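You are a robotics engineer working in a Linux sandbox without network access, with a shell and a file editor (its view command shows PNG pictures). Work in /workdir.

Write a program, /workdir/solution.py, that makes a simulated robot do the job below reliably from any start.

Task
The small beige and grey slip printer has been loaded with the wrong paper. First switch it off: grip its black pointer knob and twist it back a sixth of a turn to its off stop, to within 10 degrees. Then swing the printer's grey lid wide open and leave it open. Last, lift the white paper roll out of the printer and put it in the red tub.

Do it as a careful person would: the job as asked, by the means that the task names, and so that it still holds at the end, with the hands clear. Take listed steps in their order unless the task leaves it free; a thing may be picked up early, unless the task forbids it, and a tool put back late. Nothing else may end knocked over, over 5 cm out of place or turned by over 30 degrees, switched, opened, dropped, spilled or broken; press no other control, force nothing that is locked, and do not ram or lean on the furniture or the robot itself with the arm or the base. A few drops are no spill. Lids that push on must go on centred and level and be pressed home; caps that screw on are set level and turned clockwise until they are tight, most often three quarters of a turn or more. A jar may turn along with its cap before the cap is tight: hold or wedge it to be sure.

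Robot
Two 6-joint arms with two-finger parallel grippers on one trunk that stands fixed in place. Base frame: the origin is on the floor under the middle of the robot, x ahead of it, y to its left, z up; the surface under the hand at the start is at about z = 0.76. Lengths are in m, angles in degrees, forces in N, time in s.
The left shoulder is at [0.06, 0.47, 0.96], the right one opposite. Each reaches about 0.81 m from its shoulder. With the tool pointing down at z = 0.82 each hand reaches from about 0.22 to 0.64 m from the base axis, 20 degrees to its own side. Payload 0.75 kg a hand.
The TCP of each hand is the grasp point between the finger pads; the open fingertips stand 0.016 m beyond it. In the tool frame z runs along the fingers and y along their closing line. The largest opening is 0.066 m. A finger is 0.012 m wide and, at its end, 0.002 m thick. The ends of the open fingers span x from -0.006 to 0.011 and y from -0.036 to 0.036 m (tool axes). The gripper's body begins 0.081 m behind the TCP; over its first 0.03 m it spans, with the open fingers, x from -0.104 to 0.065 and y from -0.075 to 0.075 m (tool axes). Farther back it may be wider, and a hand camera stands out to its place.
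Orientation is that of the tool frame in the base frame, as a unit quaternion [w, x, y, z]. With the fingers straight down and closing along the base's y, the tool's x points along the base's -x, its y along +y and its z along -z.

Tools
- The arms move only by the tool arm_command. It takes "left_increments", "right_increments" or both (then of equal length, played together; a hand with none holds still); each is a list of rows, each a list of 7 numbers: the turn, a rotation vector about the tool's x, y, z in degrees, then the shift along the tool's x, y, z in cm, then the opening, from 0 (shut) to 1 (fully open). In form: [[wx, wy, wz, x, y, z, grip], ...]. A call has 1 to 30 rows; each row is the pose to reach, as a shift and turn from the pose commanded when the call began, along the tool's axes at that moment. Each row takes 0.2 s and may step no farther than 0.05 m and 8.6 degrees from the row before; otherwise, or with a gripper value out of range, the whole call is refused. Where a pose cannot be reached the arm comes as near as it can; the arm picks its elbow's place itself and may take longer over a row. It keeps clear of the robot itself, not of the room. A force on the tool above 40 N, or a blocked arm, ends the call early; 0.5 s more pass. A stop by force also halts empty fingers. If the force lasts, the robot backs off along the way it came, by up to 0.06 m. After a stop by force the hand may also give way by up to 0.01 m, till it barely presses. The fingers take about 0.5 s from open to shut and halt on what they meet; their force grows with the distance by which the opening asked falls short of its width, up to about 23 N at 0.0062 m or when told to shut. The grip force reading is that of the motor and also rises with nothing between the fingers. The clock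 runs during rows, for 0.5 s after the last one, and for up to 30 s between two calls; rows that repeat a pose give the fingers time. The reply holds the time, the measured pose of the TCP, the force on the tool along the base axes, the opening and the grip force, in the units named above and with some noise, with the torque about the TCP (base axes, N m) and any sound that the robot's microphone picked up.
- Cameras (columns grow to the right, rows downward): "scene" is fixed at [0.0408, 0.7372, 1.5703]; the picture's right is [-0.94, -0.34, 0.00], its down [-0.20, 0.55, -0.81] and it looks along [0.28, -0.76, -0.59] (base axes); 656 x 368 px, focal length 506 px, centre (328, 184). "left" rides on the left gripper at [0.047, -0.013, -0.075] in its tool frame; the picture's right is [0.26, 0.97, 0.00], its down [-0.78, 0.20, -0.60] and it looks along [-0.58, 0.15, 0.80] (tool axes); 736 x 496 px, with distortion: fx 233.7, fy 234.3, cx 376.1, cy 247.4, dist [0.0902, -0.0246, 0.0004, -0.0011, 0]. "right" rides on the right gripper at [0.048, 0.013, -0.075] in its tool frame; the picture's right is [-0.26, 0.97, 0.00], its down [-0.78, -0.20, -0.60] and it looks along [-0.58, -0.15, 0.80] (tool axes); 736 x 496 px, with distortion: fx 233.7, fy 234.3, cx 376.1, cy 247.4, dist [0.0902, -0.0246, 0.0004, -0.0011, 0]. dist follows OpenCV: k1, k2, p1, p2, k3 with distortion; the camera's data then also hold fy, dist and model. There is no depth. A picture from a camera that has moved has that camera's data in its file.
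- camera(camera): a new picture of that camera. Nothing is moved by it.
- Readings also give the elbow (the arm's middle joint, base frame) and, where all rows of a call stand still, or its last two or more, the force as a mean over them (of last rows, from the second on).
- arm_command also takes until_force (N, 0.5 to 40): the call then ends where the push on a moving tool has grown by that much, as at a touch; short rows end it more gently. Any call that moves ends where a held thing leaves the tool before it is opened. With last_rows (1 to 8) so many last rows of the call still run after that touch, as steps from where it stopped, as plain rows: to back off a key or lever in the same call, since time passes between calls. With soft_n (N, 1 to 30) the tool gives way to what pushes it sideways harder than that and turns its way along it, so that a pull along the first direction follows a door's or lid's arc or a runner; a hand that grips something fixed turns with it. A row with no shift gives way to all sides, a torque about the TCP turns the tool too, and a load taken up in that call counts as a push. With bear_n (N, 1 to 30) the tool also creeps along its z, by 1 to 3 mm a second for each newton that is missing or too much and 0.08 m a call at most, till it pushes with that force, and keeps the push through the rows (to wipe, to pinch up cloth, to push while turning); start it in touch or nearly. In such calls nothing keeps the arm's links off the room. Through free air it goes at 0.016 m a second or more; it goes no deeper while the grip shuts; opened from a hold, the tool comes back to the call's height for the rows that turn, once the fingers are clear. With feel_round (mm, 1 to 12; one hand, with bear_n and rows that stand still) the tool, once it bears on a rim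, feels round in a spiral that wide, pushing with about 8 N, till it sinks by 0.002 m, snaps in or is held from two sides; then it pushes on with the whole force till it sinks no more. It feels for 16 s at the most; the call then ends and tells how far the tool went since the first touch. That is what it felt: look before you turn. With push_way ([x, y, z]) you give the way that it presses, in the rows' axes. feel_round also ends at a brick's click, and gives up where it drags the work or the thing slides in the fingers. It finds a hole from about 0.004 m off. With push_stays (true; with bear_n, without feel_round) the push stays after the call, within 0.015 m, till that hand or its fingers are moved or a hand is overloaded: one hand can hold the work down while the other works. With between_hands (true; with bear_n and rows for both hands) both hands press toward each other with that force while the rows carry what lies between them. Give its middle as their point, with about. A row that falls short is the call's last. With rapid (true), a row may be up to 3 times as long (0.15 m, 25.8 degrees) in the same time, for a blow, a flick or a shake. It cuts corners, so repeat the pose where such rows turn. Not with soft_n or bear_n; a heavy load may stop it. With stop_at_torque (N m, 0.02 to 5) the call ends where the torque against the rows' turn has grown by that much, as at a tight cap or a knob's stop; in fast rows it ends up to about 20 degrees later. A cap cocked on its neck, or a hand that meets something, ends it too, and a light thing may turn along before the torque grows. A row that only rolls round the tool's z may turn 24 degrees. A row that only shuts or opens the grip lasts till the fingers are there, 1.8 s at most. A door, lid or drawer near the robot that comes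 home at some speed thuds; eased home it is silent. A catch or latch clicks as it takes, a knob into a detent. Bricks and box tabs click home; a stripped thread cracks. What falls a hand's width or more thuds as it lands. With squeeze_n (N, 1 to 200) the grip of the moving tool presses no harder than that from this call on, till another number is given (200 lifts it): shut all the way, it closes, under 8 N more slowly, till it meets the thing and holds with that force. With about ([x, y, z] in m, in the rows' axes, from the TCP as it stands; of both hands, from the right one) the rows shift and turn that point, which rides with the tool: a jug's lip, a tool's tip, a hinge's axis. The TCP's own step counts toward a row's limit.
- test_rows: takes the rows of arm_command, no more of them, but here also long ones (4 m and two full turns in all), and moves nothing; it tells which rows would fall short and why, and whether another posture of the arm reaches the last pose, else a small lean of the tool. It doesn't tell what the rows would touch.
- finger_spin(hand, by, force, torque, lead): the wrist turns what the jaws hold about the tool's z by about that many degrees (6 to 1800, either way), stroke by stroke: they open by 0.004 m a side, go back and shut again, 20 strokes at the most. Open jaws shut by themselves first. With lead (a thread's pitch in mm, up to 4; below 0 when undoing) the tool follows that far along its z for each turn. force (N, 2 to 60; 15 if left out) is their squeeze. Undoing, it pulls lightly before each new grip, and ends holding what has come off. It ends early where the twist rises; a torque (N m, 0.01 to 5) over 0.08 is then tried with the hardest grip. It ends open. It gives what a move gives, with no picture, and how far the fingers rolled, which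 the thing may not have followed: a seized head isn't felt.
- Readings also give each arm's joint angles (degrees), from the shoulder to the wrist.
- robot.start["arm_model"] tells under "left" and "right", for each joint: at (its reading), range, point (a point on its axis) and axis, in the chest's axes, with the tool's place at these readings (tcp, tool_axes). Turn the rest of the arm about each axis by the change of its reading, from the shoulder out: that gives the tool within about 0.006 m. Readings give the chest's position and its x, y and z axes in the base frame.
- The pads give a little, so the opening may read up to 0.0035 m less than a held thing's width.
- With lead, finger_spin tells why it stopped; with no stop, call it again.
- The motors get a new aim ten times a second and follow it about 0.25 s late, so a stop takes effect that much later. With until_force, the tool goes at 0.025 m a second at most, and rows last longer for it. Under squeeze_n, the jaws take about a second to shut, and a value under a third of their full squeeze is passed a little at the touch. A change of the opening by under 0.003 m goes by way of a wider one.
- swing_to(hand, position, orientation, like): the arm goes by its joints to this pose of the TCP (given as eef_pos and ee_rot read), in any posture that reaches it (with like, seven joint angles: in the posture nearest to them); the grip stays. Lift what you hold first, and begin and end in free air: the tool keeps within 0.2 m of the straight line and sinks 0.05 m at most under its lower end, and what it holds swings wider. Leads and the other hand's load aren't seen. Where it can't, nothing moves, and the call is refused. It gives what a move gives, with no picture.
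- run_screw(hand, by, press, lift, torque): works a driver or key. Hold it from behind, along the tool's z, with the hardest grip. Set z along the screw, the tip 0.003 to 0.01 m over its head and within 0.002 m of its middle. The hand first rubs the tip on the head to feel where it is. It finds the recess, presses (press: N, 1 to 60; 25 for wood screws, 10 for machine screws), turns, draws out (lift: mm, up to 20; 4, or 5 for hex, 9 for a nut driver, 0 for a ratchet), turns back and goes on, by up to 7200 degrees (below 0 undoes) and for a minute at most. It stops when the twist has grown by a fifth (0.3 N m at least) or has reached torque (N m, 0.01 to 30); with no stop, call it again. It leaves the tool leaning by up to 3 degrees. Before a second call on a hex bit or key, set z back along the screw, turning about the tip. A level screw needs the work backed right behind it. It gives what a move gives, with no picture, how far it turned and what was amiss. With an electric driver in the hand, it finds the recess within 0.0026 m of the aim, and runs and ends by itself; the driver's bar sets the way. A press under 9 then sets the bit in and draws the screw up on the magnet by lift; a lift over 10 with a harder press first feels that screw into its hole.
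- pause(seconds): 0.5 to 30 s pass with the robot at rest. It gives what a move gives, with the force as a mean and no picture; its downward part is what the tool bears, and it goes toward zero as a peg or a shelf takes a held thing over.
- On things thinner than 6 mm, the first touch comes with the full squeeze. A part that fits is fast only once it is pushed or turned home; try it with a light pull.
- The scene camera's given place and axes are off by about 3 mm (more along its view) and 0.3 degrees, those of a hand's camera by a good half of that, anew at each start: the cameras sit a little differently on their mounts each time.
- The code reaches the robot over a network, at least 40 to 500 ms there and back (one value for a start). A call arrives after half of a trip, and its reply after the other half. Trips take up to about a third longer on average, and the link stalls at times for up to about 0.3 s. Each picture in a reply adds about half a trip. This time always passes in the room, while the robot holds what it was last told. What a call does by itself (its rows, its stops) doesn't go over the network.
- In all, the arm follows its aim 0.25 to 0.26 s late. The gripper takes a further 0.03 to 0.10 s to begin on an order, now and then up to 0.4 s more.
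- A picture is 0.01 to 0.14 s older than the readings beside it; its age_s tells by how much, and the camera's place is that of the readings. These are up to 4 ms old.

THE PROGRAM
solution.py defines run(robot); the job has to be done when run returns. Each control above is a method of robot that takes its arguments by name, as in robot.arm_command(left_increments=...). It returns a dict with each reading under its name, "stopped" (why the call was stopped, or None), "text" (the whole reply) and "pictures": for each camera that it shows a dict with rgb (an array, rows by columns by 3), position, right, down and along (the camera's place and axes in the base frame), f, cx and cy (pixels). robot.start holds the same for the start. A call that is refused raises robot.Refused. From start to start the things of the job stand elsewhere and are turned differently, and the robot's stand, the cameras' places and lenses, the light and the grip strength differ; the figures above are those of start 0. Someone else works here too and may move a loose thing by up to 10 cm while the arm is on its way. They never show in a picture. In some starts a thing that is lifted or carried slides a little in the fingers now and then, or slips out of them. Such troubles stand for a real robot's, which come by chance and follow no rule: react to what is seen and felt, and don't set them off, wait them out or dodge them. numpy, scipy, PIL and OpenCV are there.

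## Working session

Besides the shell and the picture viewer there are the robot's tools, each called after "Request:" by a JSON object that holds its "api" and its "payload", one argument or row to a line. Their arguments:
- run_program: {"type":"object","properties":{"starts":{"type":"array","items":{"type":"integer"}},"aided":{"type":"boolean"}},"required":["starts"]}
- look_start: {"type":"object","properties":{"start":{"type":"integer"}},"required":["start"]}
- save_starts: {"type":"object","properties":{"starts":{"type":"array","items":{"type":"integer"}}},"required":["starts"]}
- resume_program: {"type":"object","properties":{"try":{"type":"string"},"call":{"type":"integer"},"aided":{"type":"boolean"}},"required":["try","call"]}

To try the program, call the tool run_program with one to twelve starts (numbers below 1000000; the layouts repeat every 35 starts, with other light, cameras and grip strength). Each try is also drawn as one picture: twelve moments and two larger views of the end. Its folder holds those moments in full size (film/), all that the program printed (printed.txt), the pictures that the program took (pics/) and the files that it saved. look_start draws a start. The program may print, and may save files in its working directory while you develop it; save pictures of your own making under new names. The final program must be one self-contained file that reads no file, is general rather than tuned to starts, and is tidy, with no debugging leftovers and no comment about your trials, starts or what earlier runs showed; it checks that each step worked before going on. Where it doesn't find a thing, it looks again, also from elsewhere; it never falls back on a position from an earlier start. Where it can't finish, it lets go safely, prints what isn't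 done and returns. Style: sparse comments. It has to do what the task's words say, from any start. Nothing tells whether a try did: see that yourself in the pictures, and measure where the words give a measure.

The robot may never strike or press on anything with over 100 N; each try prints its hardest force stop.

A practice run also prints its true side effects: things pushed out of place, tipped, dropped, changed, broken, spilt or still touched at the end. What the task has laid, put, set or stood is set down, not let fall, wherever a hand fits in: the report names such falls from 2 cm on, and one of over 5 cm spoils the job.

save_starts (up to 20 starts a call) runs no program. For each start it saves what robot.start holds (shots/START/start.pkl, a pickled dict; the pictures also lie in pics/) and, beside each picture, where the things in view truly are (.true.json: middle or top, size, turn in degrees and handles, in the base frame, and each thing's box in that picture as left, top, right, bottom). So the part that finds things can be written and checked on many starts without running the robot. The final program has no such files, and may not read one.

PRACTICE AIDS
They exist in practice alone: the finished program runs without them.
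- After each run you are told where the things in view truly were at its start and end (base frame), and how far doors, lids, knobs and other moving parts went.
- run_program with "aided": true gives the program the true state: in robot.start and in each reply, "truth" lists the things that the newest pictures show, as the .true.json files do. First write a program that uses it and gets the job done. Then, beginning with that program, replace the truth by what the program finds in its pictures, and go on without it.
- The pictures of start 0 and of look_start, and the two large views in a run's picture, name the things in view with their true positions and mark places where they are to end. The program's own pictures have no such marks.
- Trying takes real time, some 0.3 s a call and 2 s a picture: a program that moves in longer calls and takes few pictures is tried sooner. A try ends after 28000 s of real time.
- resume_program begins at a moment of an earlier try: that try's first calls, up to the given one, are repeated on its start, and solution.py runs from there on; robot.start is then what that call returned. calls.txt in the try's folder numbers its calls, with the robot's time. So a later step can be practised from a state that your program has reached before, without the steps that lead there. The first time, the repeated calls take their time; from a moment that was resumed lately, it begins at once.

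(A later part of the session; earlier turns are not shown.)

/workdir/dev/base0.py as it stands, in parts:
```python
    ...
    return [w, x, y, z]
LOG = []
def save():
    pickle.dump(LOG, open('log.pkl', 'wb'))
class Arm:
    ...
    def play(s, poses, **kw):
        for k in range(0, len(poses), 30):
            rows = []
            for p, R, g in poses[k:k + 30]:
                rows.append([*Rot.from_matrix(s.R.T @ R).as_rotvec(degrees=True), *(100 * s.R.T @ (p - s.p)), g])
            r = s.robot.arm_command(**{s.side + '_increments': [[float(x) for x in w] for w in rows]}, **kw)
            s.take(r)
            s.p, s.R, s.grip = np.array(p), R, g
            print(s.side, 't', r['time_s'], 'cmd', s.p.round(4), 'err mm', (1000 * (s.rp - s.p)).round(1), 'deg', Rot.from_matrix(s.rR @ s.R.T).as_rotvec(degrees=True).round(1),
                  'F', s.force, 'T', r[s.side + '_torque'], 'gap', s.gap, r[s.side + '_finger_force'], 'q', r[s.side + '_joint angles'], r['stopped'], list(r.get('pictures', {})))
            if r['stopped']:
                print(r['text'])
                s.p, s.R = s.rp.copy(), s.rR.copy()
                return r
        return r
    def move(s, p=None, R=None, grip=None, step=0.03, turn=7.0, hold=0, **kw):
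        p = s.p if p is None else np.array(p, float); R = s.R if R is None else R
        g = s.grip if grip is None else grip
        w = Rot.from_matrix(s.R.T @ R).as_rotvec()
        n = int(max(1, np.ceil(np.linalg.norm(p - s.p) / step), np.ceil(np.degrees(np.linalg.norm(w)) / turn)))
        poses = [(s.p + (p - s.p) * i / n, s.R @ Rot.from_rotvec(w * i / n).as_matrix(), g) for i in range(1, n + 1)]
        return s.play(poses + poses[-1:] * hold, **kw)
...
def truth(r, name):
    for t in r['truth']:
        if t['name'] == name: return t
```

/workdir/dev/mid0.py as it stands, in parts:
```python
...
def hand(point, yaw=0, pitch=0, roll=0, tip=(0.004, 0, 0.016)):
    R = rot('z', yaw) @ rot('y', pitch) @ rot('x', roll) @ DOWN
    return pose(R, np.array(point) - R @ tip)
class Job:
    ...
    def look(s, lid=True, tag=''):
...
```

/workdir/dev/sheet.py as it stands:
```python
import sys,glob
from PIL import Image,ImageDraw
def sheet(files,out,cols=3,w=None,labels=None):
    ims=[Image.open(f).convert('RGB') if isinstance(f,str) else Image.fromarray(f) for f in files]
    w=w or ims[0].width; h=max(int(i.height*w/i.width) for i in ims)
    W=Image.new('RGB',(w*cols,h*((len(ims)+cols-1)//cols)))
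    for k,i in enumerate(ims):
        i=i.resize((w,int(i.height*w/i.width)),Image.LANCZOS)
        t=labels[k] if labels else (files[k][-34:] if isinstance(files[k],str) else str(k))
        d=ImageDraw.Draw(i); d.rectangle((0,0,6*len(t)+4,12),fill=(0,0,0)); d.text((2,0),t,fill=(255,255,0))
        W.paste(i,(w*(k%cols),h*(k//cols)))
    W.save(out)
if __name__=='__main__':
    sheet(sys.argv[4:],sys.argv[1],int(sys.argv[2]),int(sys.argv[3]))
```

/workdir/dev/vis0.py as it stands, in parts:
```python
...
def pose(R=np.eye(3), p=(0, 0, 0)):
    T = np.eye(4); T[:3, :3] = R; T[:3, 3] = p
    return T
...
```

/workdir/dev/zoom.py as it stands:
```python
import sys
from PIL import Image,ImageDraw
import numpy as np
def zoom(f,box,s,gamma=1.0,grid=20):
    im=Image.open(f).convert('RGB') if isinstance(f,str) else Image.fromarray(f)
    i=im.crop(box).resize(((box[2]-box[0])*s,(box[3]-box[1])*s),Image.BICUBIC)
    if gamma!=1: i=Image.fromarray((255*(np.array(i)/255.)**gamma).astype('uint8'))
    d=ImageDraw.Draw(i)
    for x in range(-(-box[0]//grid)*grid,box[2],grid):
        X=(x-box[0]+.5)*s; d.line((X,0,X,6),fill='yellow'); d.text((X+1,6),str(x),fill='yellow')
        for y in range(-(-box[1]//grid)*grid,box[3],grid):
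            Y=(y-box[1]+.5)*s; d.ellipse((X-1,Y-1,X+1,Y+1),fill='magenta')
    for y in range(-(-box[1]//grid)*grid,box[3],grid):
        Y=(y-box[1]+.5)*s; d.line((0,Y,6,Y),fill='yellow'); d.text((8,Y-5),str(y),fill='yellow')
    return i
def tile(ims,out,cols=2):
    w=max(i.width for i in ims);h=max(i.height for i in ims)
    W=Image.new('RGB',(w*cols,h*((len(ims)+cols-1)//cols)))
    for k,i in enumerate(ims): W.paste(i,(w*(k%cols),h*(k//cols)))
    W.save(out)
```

```bash
cd /workdir; sed -e 's/ q \[.*\] None \[\]//' -e 's/right t //' -e "s/, \[0\.[0-9]*, -0\.[0-9]*, 0\.[0-9]*\]//g" -e 's/tool-read.*//' -e "s/('r roll', None)//" runs/005_start4/printed.txt | cut -c1-190 | head -150; cat > dev/logsheet.py <<'E'
import sys,pickle; sys.path.insert(0,'/workdir/dev')
from sheet import sheet
L=pickle.load(open(sys.argv[1]+'/log.pkl','rb'))
ks=[int(k) for k in sys.argv[4:]] or range(len(L))
sheet([list(L[k]['pictures'].values())[0]['rgb'] for k in ks],'/workdir/dev/v.png',int(sys.argv[2]),int(sys.argv[3]),[f"{k} {L[k].get('tag','')}" for k in ks])
E
python3 dev/logsheet.py runs/005_start4 3 660 2 10 12 20 29 32 33 35 36
```

```text
left t 2.8 cmd [0.28 0.35 1.15] err mm [ 2.5 -2.  -4.2] deg [-0.7  0.3 -0.1] F [11.1 -6.3  8.5] T [-0.13, -0.29, 0.05] gap 0.0659 0.1
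5.6 cmd [ 0.354 -0.1    0.978] err mm [-1.6 -2.2  0.5] deg [-0.5  0.  -0. ] F [-10.  -12.9  -2.8] T [-0.32, 0.24, 0.06] gap 0.0658 0.1
mount [ 0.0017 -0.0019 -0.0036] 0.9550561797752809
 LOOK 0  [ 0.48 -0.35  0.37] [ 0.6  5.8 -2.8] 170 171 P [ 0.3506 -0.0942  0.8392] [ 0.5 -0.3  0.4] tip [ -1.3  -6.7 123.3] 
   TRUTH [('switch', 60.0), ('er lid', -0.0), ]
8.5 cmd [ 0.3521 -0.0681  0.9005] err mm [ 2.4 -0.3  3.1] deg [-0.1 -0.3  0.3] F [-3.6 -6.9  2.1] T [0.07, -0.14, 0.05] gap 0.0333 0.0
   off [-2.4  0.3 -3.1]
9.6 cmd [ 0.3497 -0.0679  0.8973] err mm [ 2.1 -0.3  2.7] deg [-0.2 -0.3  0.3] F [3.  3.2 5.2] T [-0.35, 0.15, 0.06] gap 0.0333 0.1
   off [0.3 0.1 0.5]
 LOOK 1 hover [0.07 0.21 0.08] [-1.3 -0.2 -1. ] 100 113 P [ 0.3493 -0.0944  0.8382] [ 0.6 -0.1  0.4] tip [ 1.2 30.4 45.5] 
   TRUTH [('switch', 60.0), ('er lid', -0.0), ]
11.4 cmd [ 0.35   -0.0679  0.8621] err mm [2.  0.2 4.5] deg [-0.2 -0.6  0.1] F [1.3 1.3 4.8] T [-0.36, 0.24, 0.07] gap 0.0333 0.0
   off [-0.9 -0.4 -3.1]
12.5 cmd [ 0.3491 -0.0682  0.859 ] err mm [ 2.4 -0.2  4.3] deg [-0.2 -0.6  0.1] F [2.4 2.3 5. ] T [-0.32, 0.21, 0.08] gap 0.0333 0.0
   off [-0.4  0.3  0.2]
 LOOK 2 down [ 0.07 -0.27 -0.1 ] [-0.8 -0.7  0.2] 86 94 P [ 0.3486 -0.0951  0.8384] [ 0.6 -0.4  0.3] tip [ 1.4 30.5  8.8] 
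   TRUTH [('switch', 60.0), ('er lid', -0.0), ]
14.5 cmd [ 0.3491 -0.0682  0.859 ] err mm [1.7 1.6 5.9] deg [ 0.3 -0.5  0.2] F [5.7 8.3 5.9] T [0.04, -0.09, 0.02] gap 0.0114 9.8 q [54.2, 33.5, 0.0, 78.5, 0.0, 66.8, 113.5] stopped in row 1
time_s: 14.5
left_eef_pos: [0.2811, 0.35, 1.1455]
left_ee_rot: [-0.01, 0.0, 1.0, 0.0]
left_force: [0.7, 0.4, -0.6]
left_mean force: [6.82, -4.47, 3.72]
left_torque: [-0.2, -0.22, 0.0]
left_finger_gap: 0.0659
left_finger_force: 0.1
left_joint angles: [28.1, -17.6, 0.0, 91.9, 0.5, 106.7, 28.2]
left_elbow: [0.03, 0.4865, 1.2637]
right_eef_pos: [0.3508, -0.0666, 0.8649]
right_ee_rot: [0.001, 0.495, 0.869, 0.009]
right_force: [5.7, 8.3, 5.9]
right_mean force: [0.13, -0.19, 7.46]
right_torque: [0.04, -0.09, 0.02]
right_finger_gap: 0.0114
right_finger_force: 9.8
right_joint angles: [54.2, 33.5, 0.0, 78.5, 0.0, 66.8, 113.5]
right_elbow: [0.1862, -0.2958, 1.1779]
right joints allow a turn about the tool's z of: [60.0, -280.0]
chest position: [-0.0002, -0.0001, 0.9599]
chest axes: [[1.0, 0.0, 0.0002], [0.0, 1.0, 0.0001], [-0.0002, -0.0001, 1.0]]
stopped in row 1 (right hand): the held thing left the tool; the commanded pose is now the measured one
 LOOK 3 grip [ 0.09 -1.38  0.12] [-0.2  0.2 -0.7] 67 75 P [ 0.3484 -0.0949  0.8377] [ 0.7 -1.8  0.5] tip [ 1.1 32.  10.9] 
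   TRUTH [('switch', 60.0), ('er lid', -0.0), ]
16.0 cmd [ 0.351  -0.0656  0.8649] err mm [-1.3 -1.3 -0.1] deg [ 0.1  0.  -0.4] F [ -9.9 -12.9   0. ] T [-0.14, 0.18, -0.1] gap 0.0078 24.1
 LOOK 4 turn [0.13 0.62 0.01] [0.1 0.2 0.4] 71 73 P [ 0.3485 -0.0946  0.8381] [ 0.8 -1.2  0.5] tip [-0.9 31.1 10.7] 
   TRUTH [('switch', 45.1), ('er lid', -0.0), ]
{}
17.5 cmd [ 0.3512 -0.0648  0.8649] err mm [-1.1 -1.6 -0.1] deg [ 0.1  0.  -0.5] F [-11.3 -16.    0.8] T [0.08, -0.17, -0.04] gap 0.0078 24.5
 LOOK 5 turn [ 0.79 -0.12 -0.17] [-0.2  0.   0.1] 78 82 P [ 0.3483 -0.0946  0.8382] [ 1.6 -1.3  0.3] tip [-1.1 31.  10. ] 
   TRUTH [('switch', 29.9), ('er lid', -0.0), ]
{}
18.9 cmd [ 0.3507 -0.0639  0.865 ] err mm [-0.5 -2.  -0.1] deg [-0.   0.5 -0.6] F [-4.3 -6.8 -0.1] T [-0.12, 0.46, -0.09] gap 0.0078 23.6
 LOOK 6 turn [-1.11  0.33 -0.1 ] [ 0.1 -0.   0.2] 72 80 P [ 0.3484 -0.0946  0.8385] [ 0.5 -0.9  0.2] tip [-1.2 30.4 10.2] 
   TRUTH [('switch', 15.3), ('er lid', -0.0), ]
{}
20.4 cmd [ 0.3508 -0.0632  0.8649] err mm [-0.6 -1.9 -0. ] deg [-0.  -0.2 -0.5] F [ -9.7 -12.2   0.4] T [-0.16, 0.01, -0.04] gap 0.0078 24.7
 LOOK 7 turn [-0.11 -0.14  0.12] [-0.  -0.2 -0.1] 81 82 P [ 0.3484 -0.0948  0.8384] [ 0.4 -1.1  0.3] tip [-1.3 30.1 10.5] 
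   TRUTH [('switch', -0.0), ('er lid', -0.0), ]
{'heard': 'click'}
22.2 cmd [ 0.3504 -0.0629  0.8649] err mm [-0.1 -1.8 -0. ] deg [-0.1  0.  -1.3] F [-11.3 -15.3  -1.2] T [0.35, -0.32, -0.26] gap 0.0088 17.2
 LOOK 8 turn [-0.07 -0.07  0.01] [-0.1  0.2 -0.2] 84 85 P [ 0.3483 -0.0946  0.8382] [ 0.3 -1.2  0.3] tip [-1.2 30.  10.6] 
   TRUTH [('switch', -0.0), ('er lid', -0.0), ]
{}
23.6 cmd [ 0.3504 -0.0629  0.8649] err mm [ 0.2 -1.7  0.3] deg [-0.1  0.  -0. ] F [-5.5 -6.4 -1.8] T [0.07, 0.04, -0.02] gap 0.0329 0.0
 LOOK 9 opened [ 0.09  0.01 -0.03] [ 0.3 -0.1  0. ] 114 114 P [ 0.3487 -0.0947  0.8383] [ 0.4 -1.1  0.3] tip [-1.2 30.2 10.7] 
   TRUTH [('switch', -0.0), ('er lid', -0.0), ]
25.0 cmd [ 0.3509 -0.0644  0.9144] err mm [ -0.9  -2.  -14.6] deg [-1.1  0.9  0.2] F [-0.8 -0.8 -8.1] T [0.34, -0.18, 0.03] gap 0.0658 0.1
 LOOK 10 after [0.44 0.27 0.03] [-0.1  0.3  0.6] 155 166 P [ 0.3486 -0.0944  0.8389] [ 0.9 -0.9  0.3] tip [-1.5 29.  44.7] 
   TRUTH [('switch', -0.0), ('er lid', -0.0), ]
27.2 cmd [ 0.3861 -0.0942  0.911 ] err mm [  0.5  -0.9 -10. ] deg [-0.8  0.5 -0.3] F [10.5 14.6 -1.9] T [-0.35, 0.19, -0.13] gap 0.06 0.0
   off [-1.  -0.1  2.7]
28.2 cmd [ 0.3851 -0.0942  0.9137] err mm [ 1.6 -0.8 -9.6] deg [-0.5  0.4 -0. ] F [ 8.5 11.2 -3.8] T [0.26, -0.22, 0.1] gap 0.06 0.1
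   off [-1.1 -0.2 -0.4]
29.3 cmd [ 0.384  -0.0944  0.9132] err mm [ 2.  -0.1 -9.2] deg [-0.6  0.4 -0. ] F [ 9.  11.4 -4.1] T [0.1, -0.07, 0.02] gap 0.06 0.0
   off [-0.4 -0.7 -0.3]
 LOOK 11 lid hover [-0.18  0.13  0.48] [-0.7  0.5  0.3] 112 112 P [ 0.3479 -0.0939  0.8392] [ 0.7 -0.7  0.8] tip [40.4 -0.  48. ] 
   TRUTH [('switch', -0.0), ('er lid', -0.0), ]
31.3 cmd [ 0.3965 -0.0935  0.8736] err mm [-0.3  2.4  5.7] deg [ 0.5 -0.3  0.2] F [-6.6 -8.2  1.6] T [0.11, -0.14, 0.08] gap 0.06 0.2
   off [  1.3  -2.5 -10.3]
32.4 cmd [ 0.3978 -0.096   0.8633] err mm [0.2 3.4 7.8] deg [ 0.7 -0.3  0.3] F [0.8 3.7 5.8] T [-0.29, 0.24, -0.14] gap 0.06 0.1
   off [-0.5 -1.  -2.1]
33.4 cmd [ 0.3974 -0.097   0.8612] err mm [0.5 4.4 9.4] deg [ 0.7 -0.5  0.3] F [ 3.5  8.  10.2] T [-0.68, 0.36, -0.33] gap 0.0601 0.2
   off [-0.4 -1.  -1.6]
34.6 cmd [ 0.397  -0.098   0.8596] err mm [ 0.9  5.3 11. ] deg [ 0.8 -0.6  0.4] F [ 3.8  8.3 13.4] T [-0.8, 0.36, -0.27] gap 0.0599 0.1
 LOOK 12 lid down [-0.03 -0.06 -0.03] [-0.6 -0.6 -0.1] 102 103 P [ 0.3473 -0.0945  0.8391] [ 0.7 -0.8  0.8] tip [52.5  2.  14.4] 
   TRUTH [('switch', 0.0), ('er lid', -0.0), ]
37.6 cmd [ 0.397  -0.098   0.8596] err mm [ 2.8  3.5 11.1] deg [ 1.1 -1.   0.4] F [ 1.1  4.1 10. ] T [-0.64, 0.04, -0.08] gap 0.0398 9.0
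 LOOK 13 lid grip [-0.32  0.07 -0.22] [-0.1  0.4 -0. ] 92 95 P [ 0.3472 -0.0941  0.8391] [ 0.3 -0.7  0.6] tip [54.7  0.1 14.6] 
   TRUTH [('switch', 0.0), ('er lid', -0.0), ]
39.5 cmd [ 0.402  -0.0973  0.873 ] err mm [-0.3  2.7  3.4] deg [ 0.8 -0.7  0. ] F [-4.3 -7.3 -4.4] T [0.36, -0.26, 0.1] gap 0.0398 9.3
 LOOK 14 arc [ 0.09 -0.13  0.07] [ 0.2 -0.6  0.1] 67 67 P [ 0.3473 -0.0947  0.8392] [ 0.4 -0.9  0.6] tip [56.7 -0.  20. ] 
   TRUTH [('switch', 0.0), ('er lid', 3.4), ]
41.6 cmd [ 0.4126 -0.0979  0.8868] err mm [-3.8  3.4  1.2] deg [ 0.5 -0.   0. ] F [-9.  -9.  -2.8] T [0.25, -0.2, 0.02] gap 0.0398 9.2
 LOOK 16 arc [ 0.04 -0.11  0.07] [ 0.2  0.2 -0.3] 61 61 P [ 0.3475 -0.0945  0.8389] [ 0.5 -1.   0.7] tip [63.5  0.1 31.6] 
   TRUTH [('switch', 0.0), ('er lid', 11.2), ]
43.7 cmd [ 0.4253 -0.0976  0.8981] err mm [-3.6  2.7  4.4] deg [ 0.8 -0.1  0.1] F [-12.3 -11.4  -1.2] T [0.15, -0.19, 0.02] gap 0.0401 9.1
 LOOK 18 arc [ 0.01 -0.   -0.  ] [ 0.7 -0.1  0.2] 49 49 P [ 0.3482 -0.0945  0.8391] [ 0.5 -1.   0.7] tip [76.6 -0.  46.2] 
   TRUTH [('switch', 0.0), ('er lid', 22.7), ]
46.8 cmd [ 0.4253 -0.0976  0.8981] err mm [-3.4  2.9  4.5] deg [ 0.8 -0.1  0.1] F [2.9 2.5 1.1] T [-0.22, 0.16, -0.07] gap 0.0599 0.0
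 LOOK 20 released [-0.   -0.01 -0.02] [ 0. -0.  0.] 49 49 P [ 0.3483 -0.0946  0.8391] [ 0.5 -1.   0.7] tip [76.6  0.1 46.3] 
   TRUTH [('switch', 0.0), ('er lid', -0.0), ]
48.4 cmd [ 0.3994 -0.0957  0.8669] err mm [2.4 1.3 8.2] deg [ 0.8 -0.3  0. ] F [1.9 2.1 6.4] T [-0.22, 0.27, -0.15] gap 0.0599 0.1
   off [-4.1  0.2 -5.9]
49.5 cmd [ 0.3954 -0.0955  0.861 ] err mm [2.9 1.8 9.6] deg [ 0.8 -0.6  0.1] F [3.4 3.6 8.6] T [-0.49, 0.27, -0.15] gap 0.0601 0.0
   off [-0.6 -0.5 -1.4]
50.5 cmd [ 0.3948 -0.096   0.8596] err mm [ 3.4  2.5 10.7] deg [ 0.6 -0.7  0.2] F [ 3.2  6.1 11.4] T [-0.78, 0.33, -0.23] gap 0.0602 1.6
   off [-0.5 -0.7 -1.1]
51.6 cmd [ 0.3944 -0.0967  0.8585] err mm [ 3.7  3.2 11.8] deg [ 0.6 -0.9  0.4] F [ 3.5  8.6 13.7] T [-0.86, 0.31, -0.28] gap 0.0602 1.0
54.7 cmd [ 0.3944 -0.0967  0.8585] err mm [ 4.3  2.6 12. ] deg [ 0.7 -1.3  0.4] F [ 5.3  7.2 11.9] T [-0.56, 0.21, -0.13] gap 0.04 7.9
 LOOK 22 lid grip [-0.08  0.24 -0.05] [-0.8  0.5  0.3] 92 94 P [ 0.3474 -0.0941  0.8394] [ 0.4 -0.7  0.6] tip [53.7  0.1 14.4] 
   TRUTH [('switch', 0.0), ('er lid', -0.0), ]
56.5 cmd [ 0.4174 -0.0963  0.8919] err mm [-3.1  1.7  3.7] deg [ 0.6 -0.1  0.1] F [-11.2 -11.6  -1.1] T [0.14, -0.17, 0.07] gap 0.0402 8.6
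 LOOK 23 arc [-0.13 -0.21 -0.03] [ 0.6 -0.4 -0.7] 55 55 P [ 0.3481 -0.0945  0.8387] [ 0.3 -0.9  0.6] tip [68.8 -0.1 39.1] 
   TRUTH [('switch', 0.0), ('er lid', 17.0), ]
58.6 cmd [ 0.4547 -0.0963  0.9126] err mm [-2.8  1.3  8.1] deg [ 1.  -0.3  0.2] F [-13.4 -13.5   2.3] T [0.22, -0.07, 0.04] gap 0.0399 8.3
 LOOK 25 arc [0. 0. 0.] [0. 0. 0.] 0 0 P [ 0.3481 -0.0945  0.8387] [ 0.3 -0.9  0.6] tip [107.   -0.6  64.1] 
   TRUTH [('switch', 0.0), ('er lid', 43.6), ]
60.7 cmd [ 0.4971 -0.0959  0.9161] err mm [-0.2  0.6 10.6] deg [ 0.9 -0.8  0.2] F [-13.  -14.6   1.6] T [0.13, -0.24, 0.07] gap 0.0399 9.7
 LOOK 27 arc [0. 0. 0.] [0. 0. 0.] 0 0 P [ 0.3481 -0.0945  0.8387] [ 0.3 -0.9  0.6] tip [152.5  -1.3  69.3] 
   TRUTH [('switch', 0.0), ('er lid', 70.6), ]
63.8 cmd [ 0.4971 -0.0959  0.9161] err mm [-0.1  0.9 10.5] deg [ 1.  -0.7  0.1] F [ 1.1  2.3 -0.4] T [-0.12, 0.0, -0.04] gap 0.06 0.0
 LOOK 29 released [0. 0. 0.] [0. 0. 0.] 0 0 P [ 0.3481 -0.0945  0.8387] [ 0.3 -0.9  0.6] tip [152.1  -1.1  69. ] 
   TRUTH [('switch', 0.0), ('er lid', 70.7), ]
65.7 cmd [ 0.4639 -0.0939  0.987 ] err mm [  0.5  -1.2 -17.1] deg [-1.1  1.2 -0. ] F [ 0.3 -1.2 -8.3] T [0.23, -0.26, 0.15] gap 0.0657 0.1
 LOOK 31  [0. 0. 0.] [0. 0. 0.] 0 0 P [ 0.3481 -0.0945  0.8387] [ 0.3 -0.9  0.6] tip [119.8  -1.1 113. ] 
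   TRUTH [('switch', 0.0), ('er lid', 64.1), ]
67.3 cmd [ 0.3771 -0.0947  0.9656] err mm [ 3.   3.3 -9.7] deg [-0.8  0.4 -0.2] F [12.3 14.5  0.9] T [-0.03, -0.06, 0.04] gap 0.0657 0.1
 LOOK 32  [ 0.18  0.19 -0.08] [ 1.9  0.3 -0. ] 93 93 P [ 0.3499 -0.0941  0.8387] [ 0.5 -0.8  0.5] tip [ 30.4   3.  100.4] 
   TRUTH [('switch', 0.0), ('er lid', 64.1), ]
69.0 cmd [ 0.4059 -0.0958  0.9107] err mm [1.3 1.5 9.6] deg [ 0.9 -0.2  0.2] F [1.2 2.5 6.1] T [-0.27, 0.27, -0.11] gap 0.0657 0.2
 LOOK 33  [-0.21 -0.14  0.08] [-1.3  0.1  0.4] 57 57 P [ 0.3487 -0.0941  0.839 ] [ 0.2 -0.9  0.6] tip [61.5  0.1 64.2] 
   TRUTH [('switch', 0.0), ('er lid', 64.1), ]
71.3 cmd [ 0.3514 -0.1946  0.9847] err mm [ 0.5  1.4 -6.1] deg [-0.2  0.2 -0.1] F [10.3 11.7  0.2] T [0.24, -0.38, -0.05] gap 0.0657 0.1
 LOOK 35  [3.78 3.16 0.57] [ 1.3 -6.8  6.1] 101 123 P [ 0.3499 -0.1008  0.8451] [4.  2.3 1.2] tip [ -8.4 -83.1 123.4] 
   TRUTH [('switch', 0.0), ('er lid', 64.1), ]
```

View /workdir/dev/v.png

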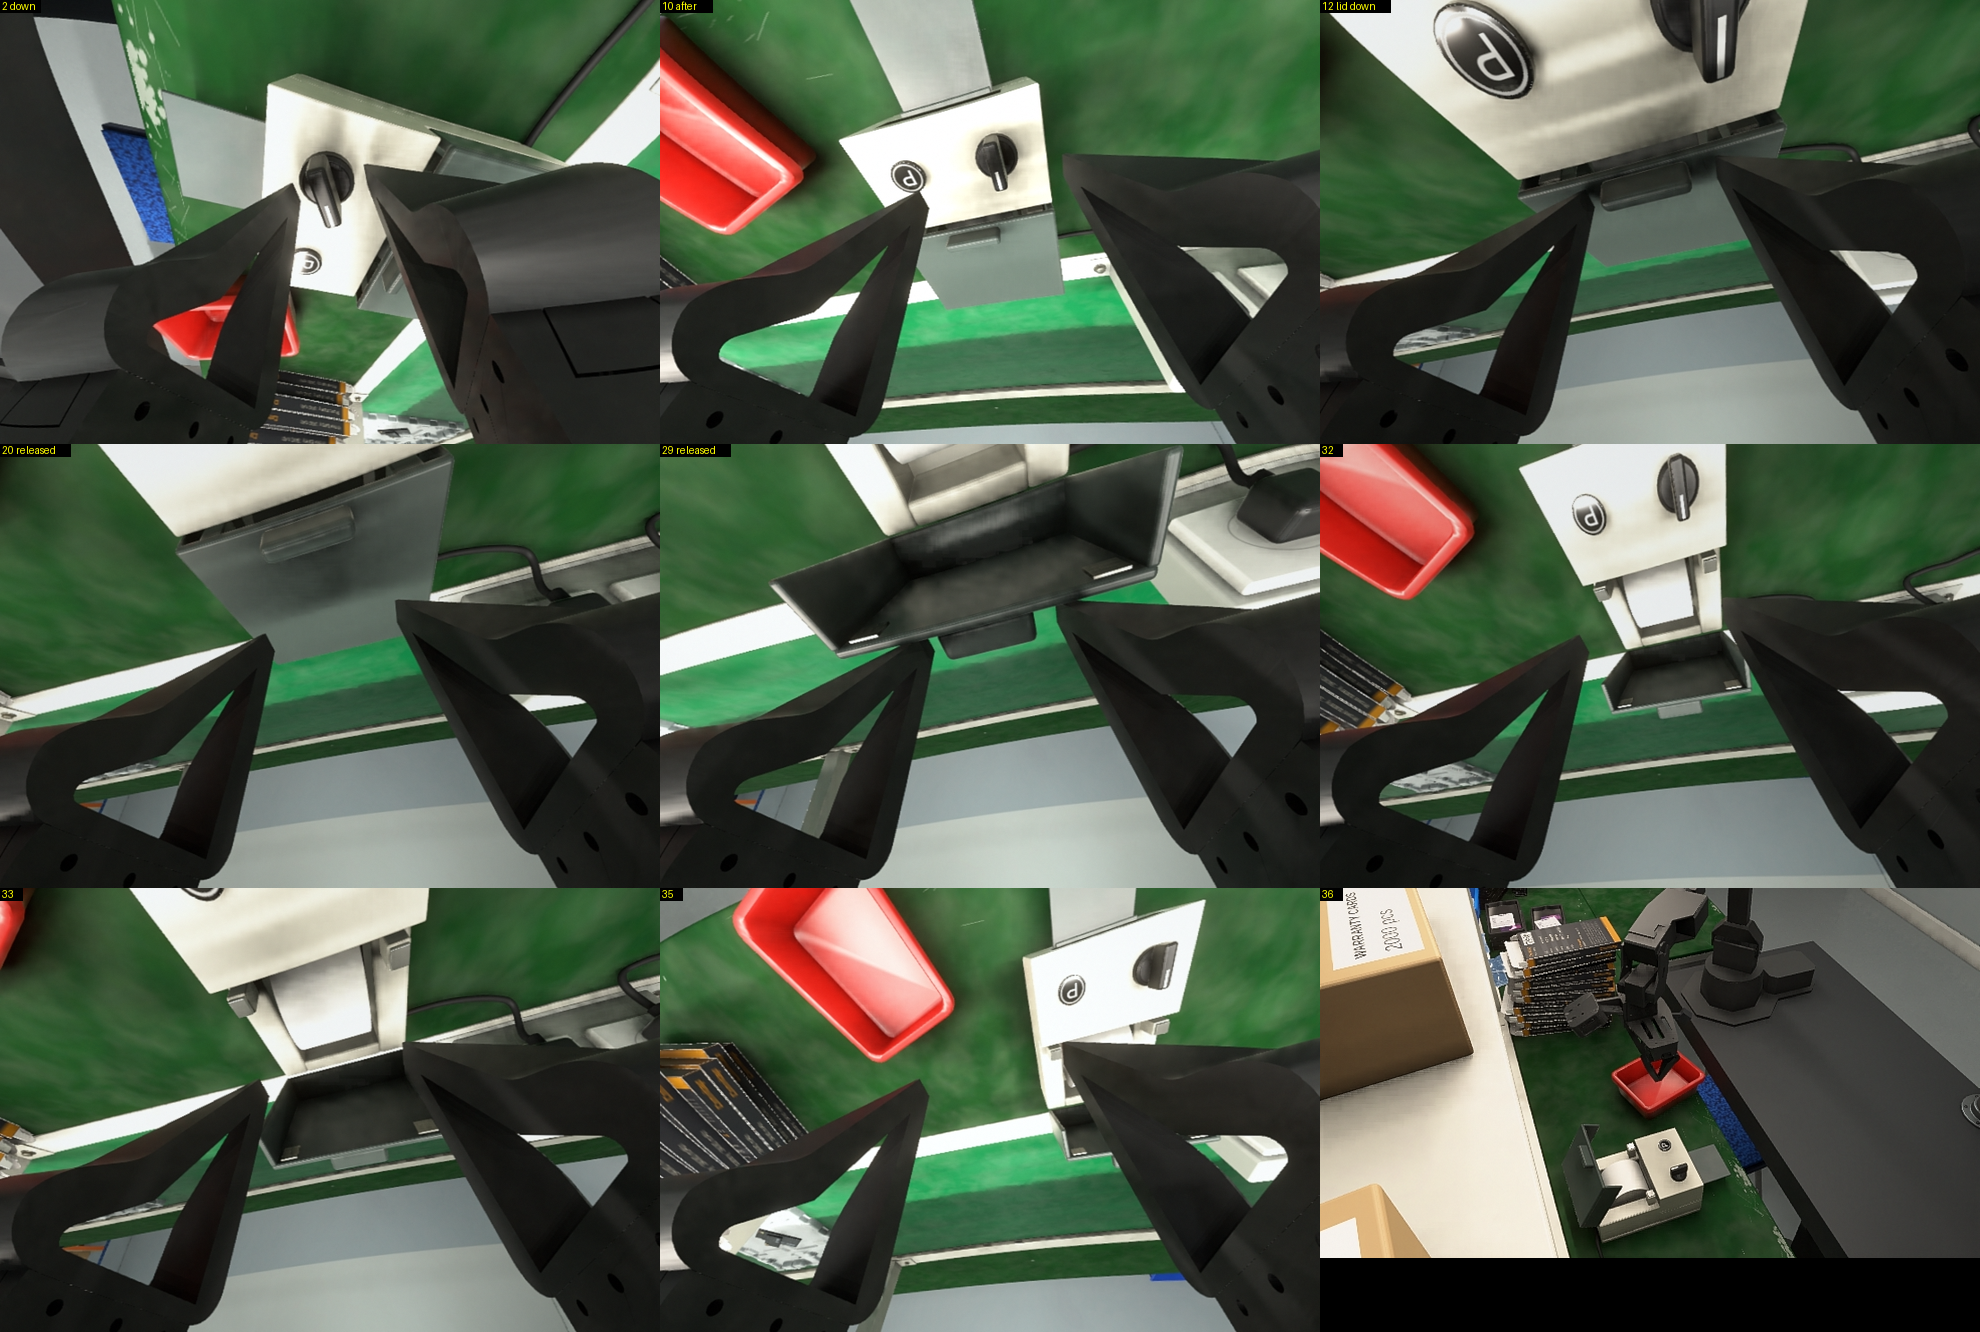

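```bash
cd /workdir; cat > dev/kin0.py <<'E'
import numpy as np
from scipy.spatial.transform import Rotation as Rot
class Chain:
    def __init__(s, start, side):
        m = start['arm_model'][side]
        s.use = [i for i, a in enumerate(m['axis']) if np.linalg.norm(a) > 0.5]
        C = np.array(start['chest position'])
        s.at = np.radians(m['at'])[s.use]; s.range = np.radians(m['range'])[s.use]
        s.point = np.array(m['point'])[s.use] + C
        a = np.array(m['axis'])[s.use]; s.axis = a / np.linalg.norm(a, axis=1, keepdims=True)
        s.home = np.eye(4); s.home[:3, :3] = Rot.from_matrix(np.array(m['tool_axes']).T).as_matrix(); s.home[:3, 3] = m['tcp'] + C
    def fk(s, q):
        R, p, A, P = np.eye(3), np.zeros(3), [], []
        for Q, a, c in zip(Rot.from_rotvec(s.axis * (q - s.at)[:, None]).as_matrix(), s.axis, s.point):
            A.append(R @ a); P.append(R @ c + p)
            R, p = R @ Q, p + R @ (c - Q @ c)
        T = np.eye(4); T[:3, :3] = R; T[:3, 3] = p; T = T @ s.home
        return T, np.vstack([np.array(A).T, np.cross(A, T[:3, 3] - P).T])
    def ik(s, T, q):
        q = np.array(q)
        for i in range(60):
            F, J = s.fk(q)
            e = np.r_[Rot.from_matrix(T[:3, :3] @ F[:3, :3].T).as_rotvec(), T[:3, 3] - F[:3, 3]]
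            if np.abs(e).max() < 2e-5: return q, True
            d = np.linalg.solve(J.T @ J + 1e-5 * np.eye(6), J.T @ e)
            q = np.clip(q + d * min(1, 0.3 / np.abs(d).max()), s.range[:, 0], s.range[:, 1])
        return q, False
E
cat > /tmp/a.py <<'E'
import sys,pickle,re; sys.path.insert(0,'dev')
from kin0 import *
np.set_printoptions(suppress=True,linewidth=200)
s=pickle.load(open('shots/4/start.pkl','rb')); C=Chain(s,'right'); q0=C.at
for l in open('runs/005_start4/printed.txt'):
    if not l.startswith('right t'): continue
    g=[np.array([float(x) for x in re.split('[ ,]+',a.strip())]) for a in re.findall(r'\[([^\]]+)\]',l)]
    q=np.radians(g[5])[C.use]; T,J=C.fk(q)
    dq=np.linalg.solve(J,np.r_[np.radians(g[2]),g[1]/1000])
    print(l.split()[2],'moved',np.degrees(q-q0).round(1),'\tcmd-q',-np.degrees(dq).round(2),'\tfk',((T[:3,3]-g[0]-g[1]/1000)*1000).round(1)); q0=q
from zoom import *
L=pickle.load(open('runs/005_start4/log.pkl','rb'))
tile([zoom(L[32]['pictures']['right']['rgb'],(260,90,500,320),4),zoom(L[33]['pictures']['right']['rgb'],(220,20,500,330),3),zoom(L[29]['pictures']['right']['rgb'],(110,0,600,250),2),zoom(L[36]['pictures']['scene']['rgb'],(230,220,410,360),6)],'dev/v.png')
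E
python3 /tmp/a.py
```

```text
5.6 moved [ 28.9  28.7 -12.9  -0.1 -16.   29. ] 	cmd-q [-0.12  0.3  -0.37  0.31 -0.31 -0.15] 	fk [ 0.   0.1 -0.1]
8.5 moved [  2.3   8.1   1.2  -0.1 -10.4  61.7] 	cmd-q [ 0.12  0.01  0.6   0.31 -0.51  0.34] 	fk [-0.2  0.3  0.3]
9.6 moved [ 0.2  0.1  0.7  0.  -0.5  0.3] 	cmd-q [ 0.07 -0.03  0.58  0.37 -0.54  0.27] 	fk [ 0.  -0.3 -0.5]
11.4 moved [ 0.   2.2  2.8  0.  -5.3  0. ] 	cmd-q [-0.07  0.21  0.55  0.65 -0.57 -0.21] 	fk [ 0.4 -0.   0. ]
12.5 moved [ 0.1  0.1  0.5  0.  -0.6  0. ] 	cmd-q [-0.    0.22  0.49  0.65 -0.52 -0.15] 	fk [-0.3  0.6  0. ]
14.5 moved [ 0.  -0.2  0.   0.3 -0.2 -0.1] 	cmd-q [-0.04  0.37  0.56  0.25 -0.39  0.07] 	fk [0.2 0.2 0.2]
16.0 moved [  0.1   0.    0.   -0.1   0.3 -14.4] 	cmd-q [-0.01  0.39 -0.71 -0.06  0.4  -0.39] 	fk [ 0.3 -0.1  0.3]
17.5 moved [  0.    0.1  -0.1   0.    0.  -15. ] 	cmd-q [ 0.03  0.41 -0.75 -0.06  0.42 -0.45] 	fk [ 0.1 -0.3 -0.1]
18.9 moved [  0.2   0.1  -0.2  -0.3   0.  -14.5] 	cmd-q [ 0.25  0.16 -0.3  -0.44 -0.15 -0.19] 	fk [-0.1  0.4 -0.1]
20.4 moved [  0.    0.3  -0.5   0.    0.6 -15.1] 	cmd-q [ 0.    0.43 -0.77  0.18  0.45 -0.57] 	fk [-0.  -0.3 -0.3]
22.2 moved [ 0.   0.3 -0.5  0.   0.5 -5.3] 	cmd-q [ 0.09  0.23 -0.41  0.07  0.09 -1.24] 	fk [ 0.2 -0.3 -0.5]
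23.6 moved [ 0.   0.  -0.1  0.   0.  -1.2] 	cmd-q [ 0.11  0.21 -0.31  0.06  0.02  0.09] 	fk [ 0.2  0.1 -0.3]
25.0 moved [ 0.  -2.1 -3.3 -0.2  6.3  6.1] 	cmd-q [ 0.09 -1.42 -0.46 -0.09  0.46  0.31] 	fk [ 0.2 -0.2 -0.2]
27.2 moved [  1.   -7.6  15.1 -19.4 -18.3  11.1] 	cmd-q [ 0.07 -1.23  0.08  0.14  0.12 -0.34] 	fk [-0.1 -0.1 -0.1]
28.2 moved [ 0.  -0.3  0.   0.   0.1 -0.2] 	cmd-q [ 0.24 -1.1  -0.08  0.03  0.59  0.05] 	fk [-0.2 -0.2 -0.7]
29.3 moved [ 0.1 -0.1  0.   0.   0.   0. ] 	cmd-q [ 0.21 -1.25  0.25  0.03  0.33  0.1 ] 	fk [-0.1 -0.1  0.3]
31.3 moved [-0.9  2.8  0.7 -0.7 -4.8  0.1] 	cmd-q [-0.17  0.5   0.27 -0.12 -0.16  0.15] 	fk [-0.3 -0.2  0.1]
32.4 moved [-0.3  0.7  0.7 -0.2 -1.5  0.2] 	cmd-q [-0.13  0.63  0.5  -0.36 -0.28  0.46] 	fk [-0.7  0.1 -0.6]
33.4 moved [ 0.   0.   0.1 -0.2 -0.2  0.2] 	cmd-q [-0.24  0.65  0.76 -0.18 -0.5   0.33] 	fk [-0.2  0.  -0.4]
34.6 moved [ 0.  -0.1  0.2 -0.2 -0.3  0.1] 	cmd-q [-0.26  0.71  0.97 -0.22 -0.6   0.46] 	fk [ 0.1  0.1 -0.2]
37.6 moved [-0.2 -0.3  0.6 -0.5 -0.7  0.2] 	cmd-q [0.   0.99 0.39 0.15 0.19 0.29] 	fk [-0.2 -0.  -0.1]
39.5 moved [-0.2  0.1 -1.4  0.5  2.  -0.3] 	cmd-q [-0.27  0.46 -0.26  0.43  0.7  -0.74] 	fk [ 0.1 -0.6 -0.7]
41.6 moved [-0.8  0.  -2.6  1.4  2.6 -2.5] 	cmd-q [-0.51  0.24 -0.17 -0.17  0.19 -0.53] 	fk [-0.1 -0.5 -0.8]
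43.7 moved [-1.3  0.  -3.1  1.   2.  -2.7] 	cmd-q [-0.37  0.75 -0.39 -0.34  0.29 -0.25] 	fk [0.2 0.1 0.1]
46.8 moved [ 0.   0.   0.   0.   0.  -0.1] 	cmd-q [-0.37  0.7  -0.3  -0.36  0.24 -0.23] 	fk [-0.  -0.1 -0. ]
48.4 moved [ 2.1  0.2  5.6 -2.3 -4.7  5.1] 	cmd-q [ 0.24  0.72  0.44 -0.43 -0.19  0.54] 	fk [ 0.  -0.2 -0.6]
49.5 moved [ 0.4  0.   0.9 -0.5 -0.8  1. ] 	cmd-q [ 0.17  0.82  0.48 -0.12 -0.2   0.42] 	fk [ 0.1 -0.7 -0.1]
50.5 moved [ 0.1  0.   0.1 -0.4 -0.2  0. ] 	cmd-q [ 0.1   0.73  0.86 -0.01 -0.58  0.53] 	fk [ 0.4 -0.5  0.1]
51.6 moved [ 0.1 -0.1  0.2 -0.1 -0.2  0.1] 	cmd-q [ 0.03  0.78  0.96  0.16 -0.6   0.6 ] 	fk [-0.3 -0.2  0.1]
54.7 moved [ 0.  -0.1  0.3 -0.6 -0.3  0.6] 	cmd-q [ 0.03  0.94  0.6   0.66 -0.18  0.19] 	fk [-0.1 -0.5 -0.2]
56.5 moved [-2.  -0.1 -5.6  3.5  5.4 -5.4] 	cmd-q [-0.31  0.69 -0.44 -0.22  0.24 -0.21] 	fk [ 0.4 -0.   0.2]
58.6 moved [-3.4  2.5 -9.2  2.   5.  -6.1] 	cmd-q [-0.16  1.26 -0.61 -0.43  0.34  0.06] 	fk [-0.3  0.3  0. ]
60.7 moved [ -3.6   6.  -11.3   1.1   3.9  -5.2] 	cmd-q [-0.02  1.28 -0.4  -0.07  0.37  0.1 ] 	fk [-0.1  0.1 -0.5]
63.8 moved [-0.1  0.1 -0.2  0.3  0.1 -0.1] 	cmd-q [ 0.01  1.19 -0.25 -0.21  0.29  0.07] 	fk [ 0.1 -0.1 -0.5]
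65.7 moved [ 2.7 -4.5 -1.1  0.3  8.9  0.3] 	cmd-q [ 0.19 -1.45 -0.55 -0.17  0.43  0.1 ] 	fk [-0.3  0.3 -0.4]
67.3 moved [ 5.1 -6.7 12.2  6.5  1.1  4.4] 	cmd-q [-0.02 -1.9   1.22  0.18 -0.23 -0.22] 	fk [-0.3 -0.2 -0.5]
69.0 moved [  0.   -0.1   9.   -9.5 -16.    6.1] 	cmd-q [ 0.19  0.78  0.6  -0.63 -0.36  0.76] 	fk [0.  0.1 0.4]
71.3 moved [ -9.6 -15.1   8.5  18.1  18.8 -17.7] 	cmd-q [-0.1  -0.69 -0.25  0.01  0.66 -0.21] 	fk [0.4 0.2 0.1]
```

View /workdir/dev/v.png

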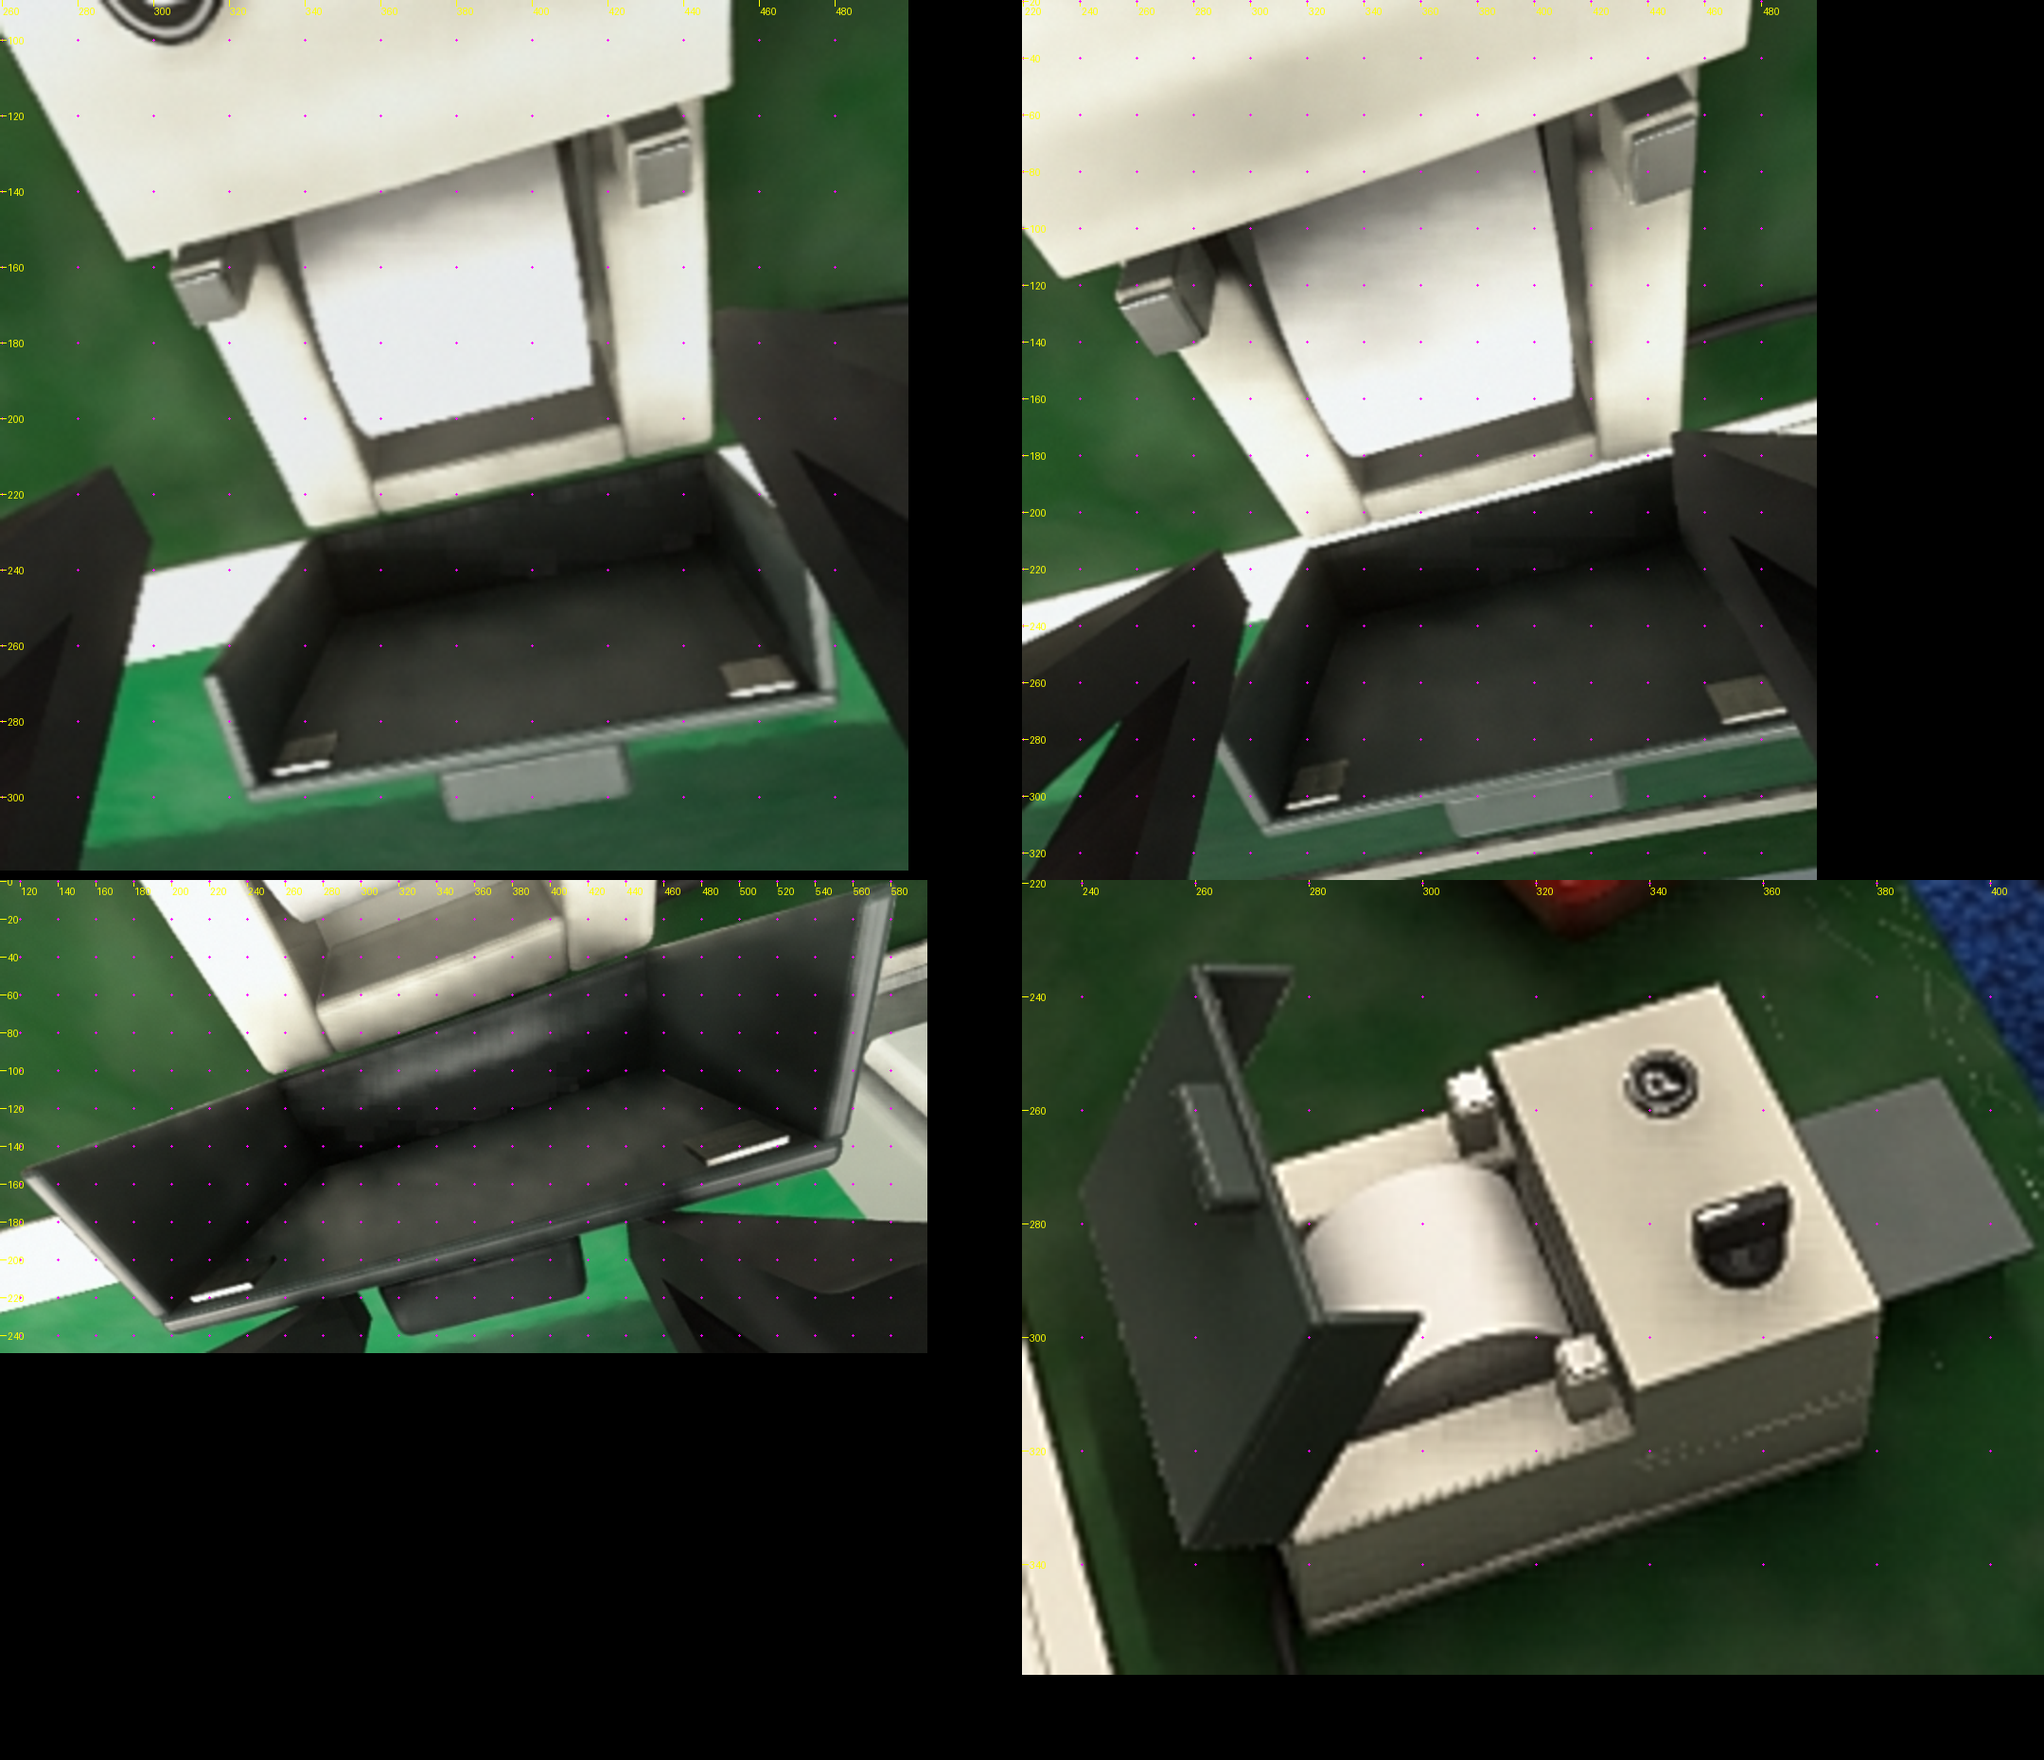

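```bash
cd /workdir; cat dev/base0.py dev/vis0.py dev/mid0.py | sed -e 's/^            print(s.side/            MOVES.append((s.side, s.p, s.R, {k: v for k, v in r.items() if k != "text"})); (s.side/' -e 's/^LOG = \[\]/LOG = []; MOVES = []/' > solution.py; cat >> solution.py <<'E'
def run(robot):
    J = Job(robot); A = J.A
    J.P = pose(p=np.array(truth(robot.start, 'printer lid')['pivot']) - [.14, 0, -.022])
    J.L.move([0.26, J.L.p[1], 1.15]); J.L.move([0.26, 0.4, 1.15])
    for p, yaw, pitch in [((-.02, 0, .16), 0, -10), ((0, 0, .09), 0, 0), ((0, .03, .06), -60, 0), ((0, .03, .06), 0, 0), ((0, .03, .07), 60, 0), ((0.02, 0, .06), 0, -20), ((0.03, 0, .12), 0, -20),
                          ((-.06, 0, .09), 0, -25), ((-.02, -.1, .1), 30, 0), ((0, -.2, .1), 60, -10), ((0, -.2, .05), 60, -10), ((-.08, -.2, .1), 20, 0)]:
        T = J.P @ hand(p, yaw, pitch)
        A.move(T[:3, 3], T[:3, :3], hold=1); A.look(); LOG[-1].update(reading=A.r)
    T = J.P @ hand((0.08, 0, .07), 0, -20)
    A.move(T[:3, 3], T[:3, :3], hold=1)
    for k in range(3):
        for sg in (1, 1, 1, 1, -1, -1, -1, -1):
            A.move(A.p + 0.01 * sg * np.eye(3)[2 - k], hold=1)
    for k in range(3): A.move(hold=5)
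    pickle.dump(MOVES, open('moves.pkl', 'wb'))
    save()
E
```

```text
(no output)
```

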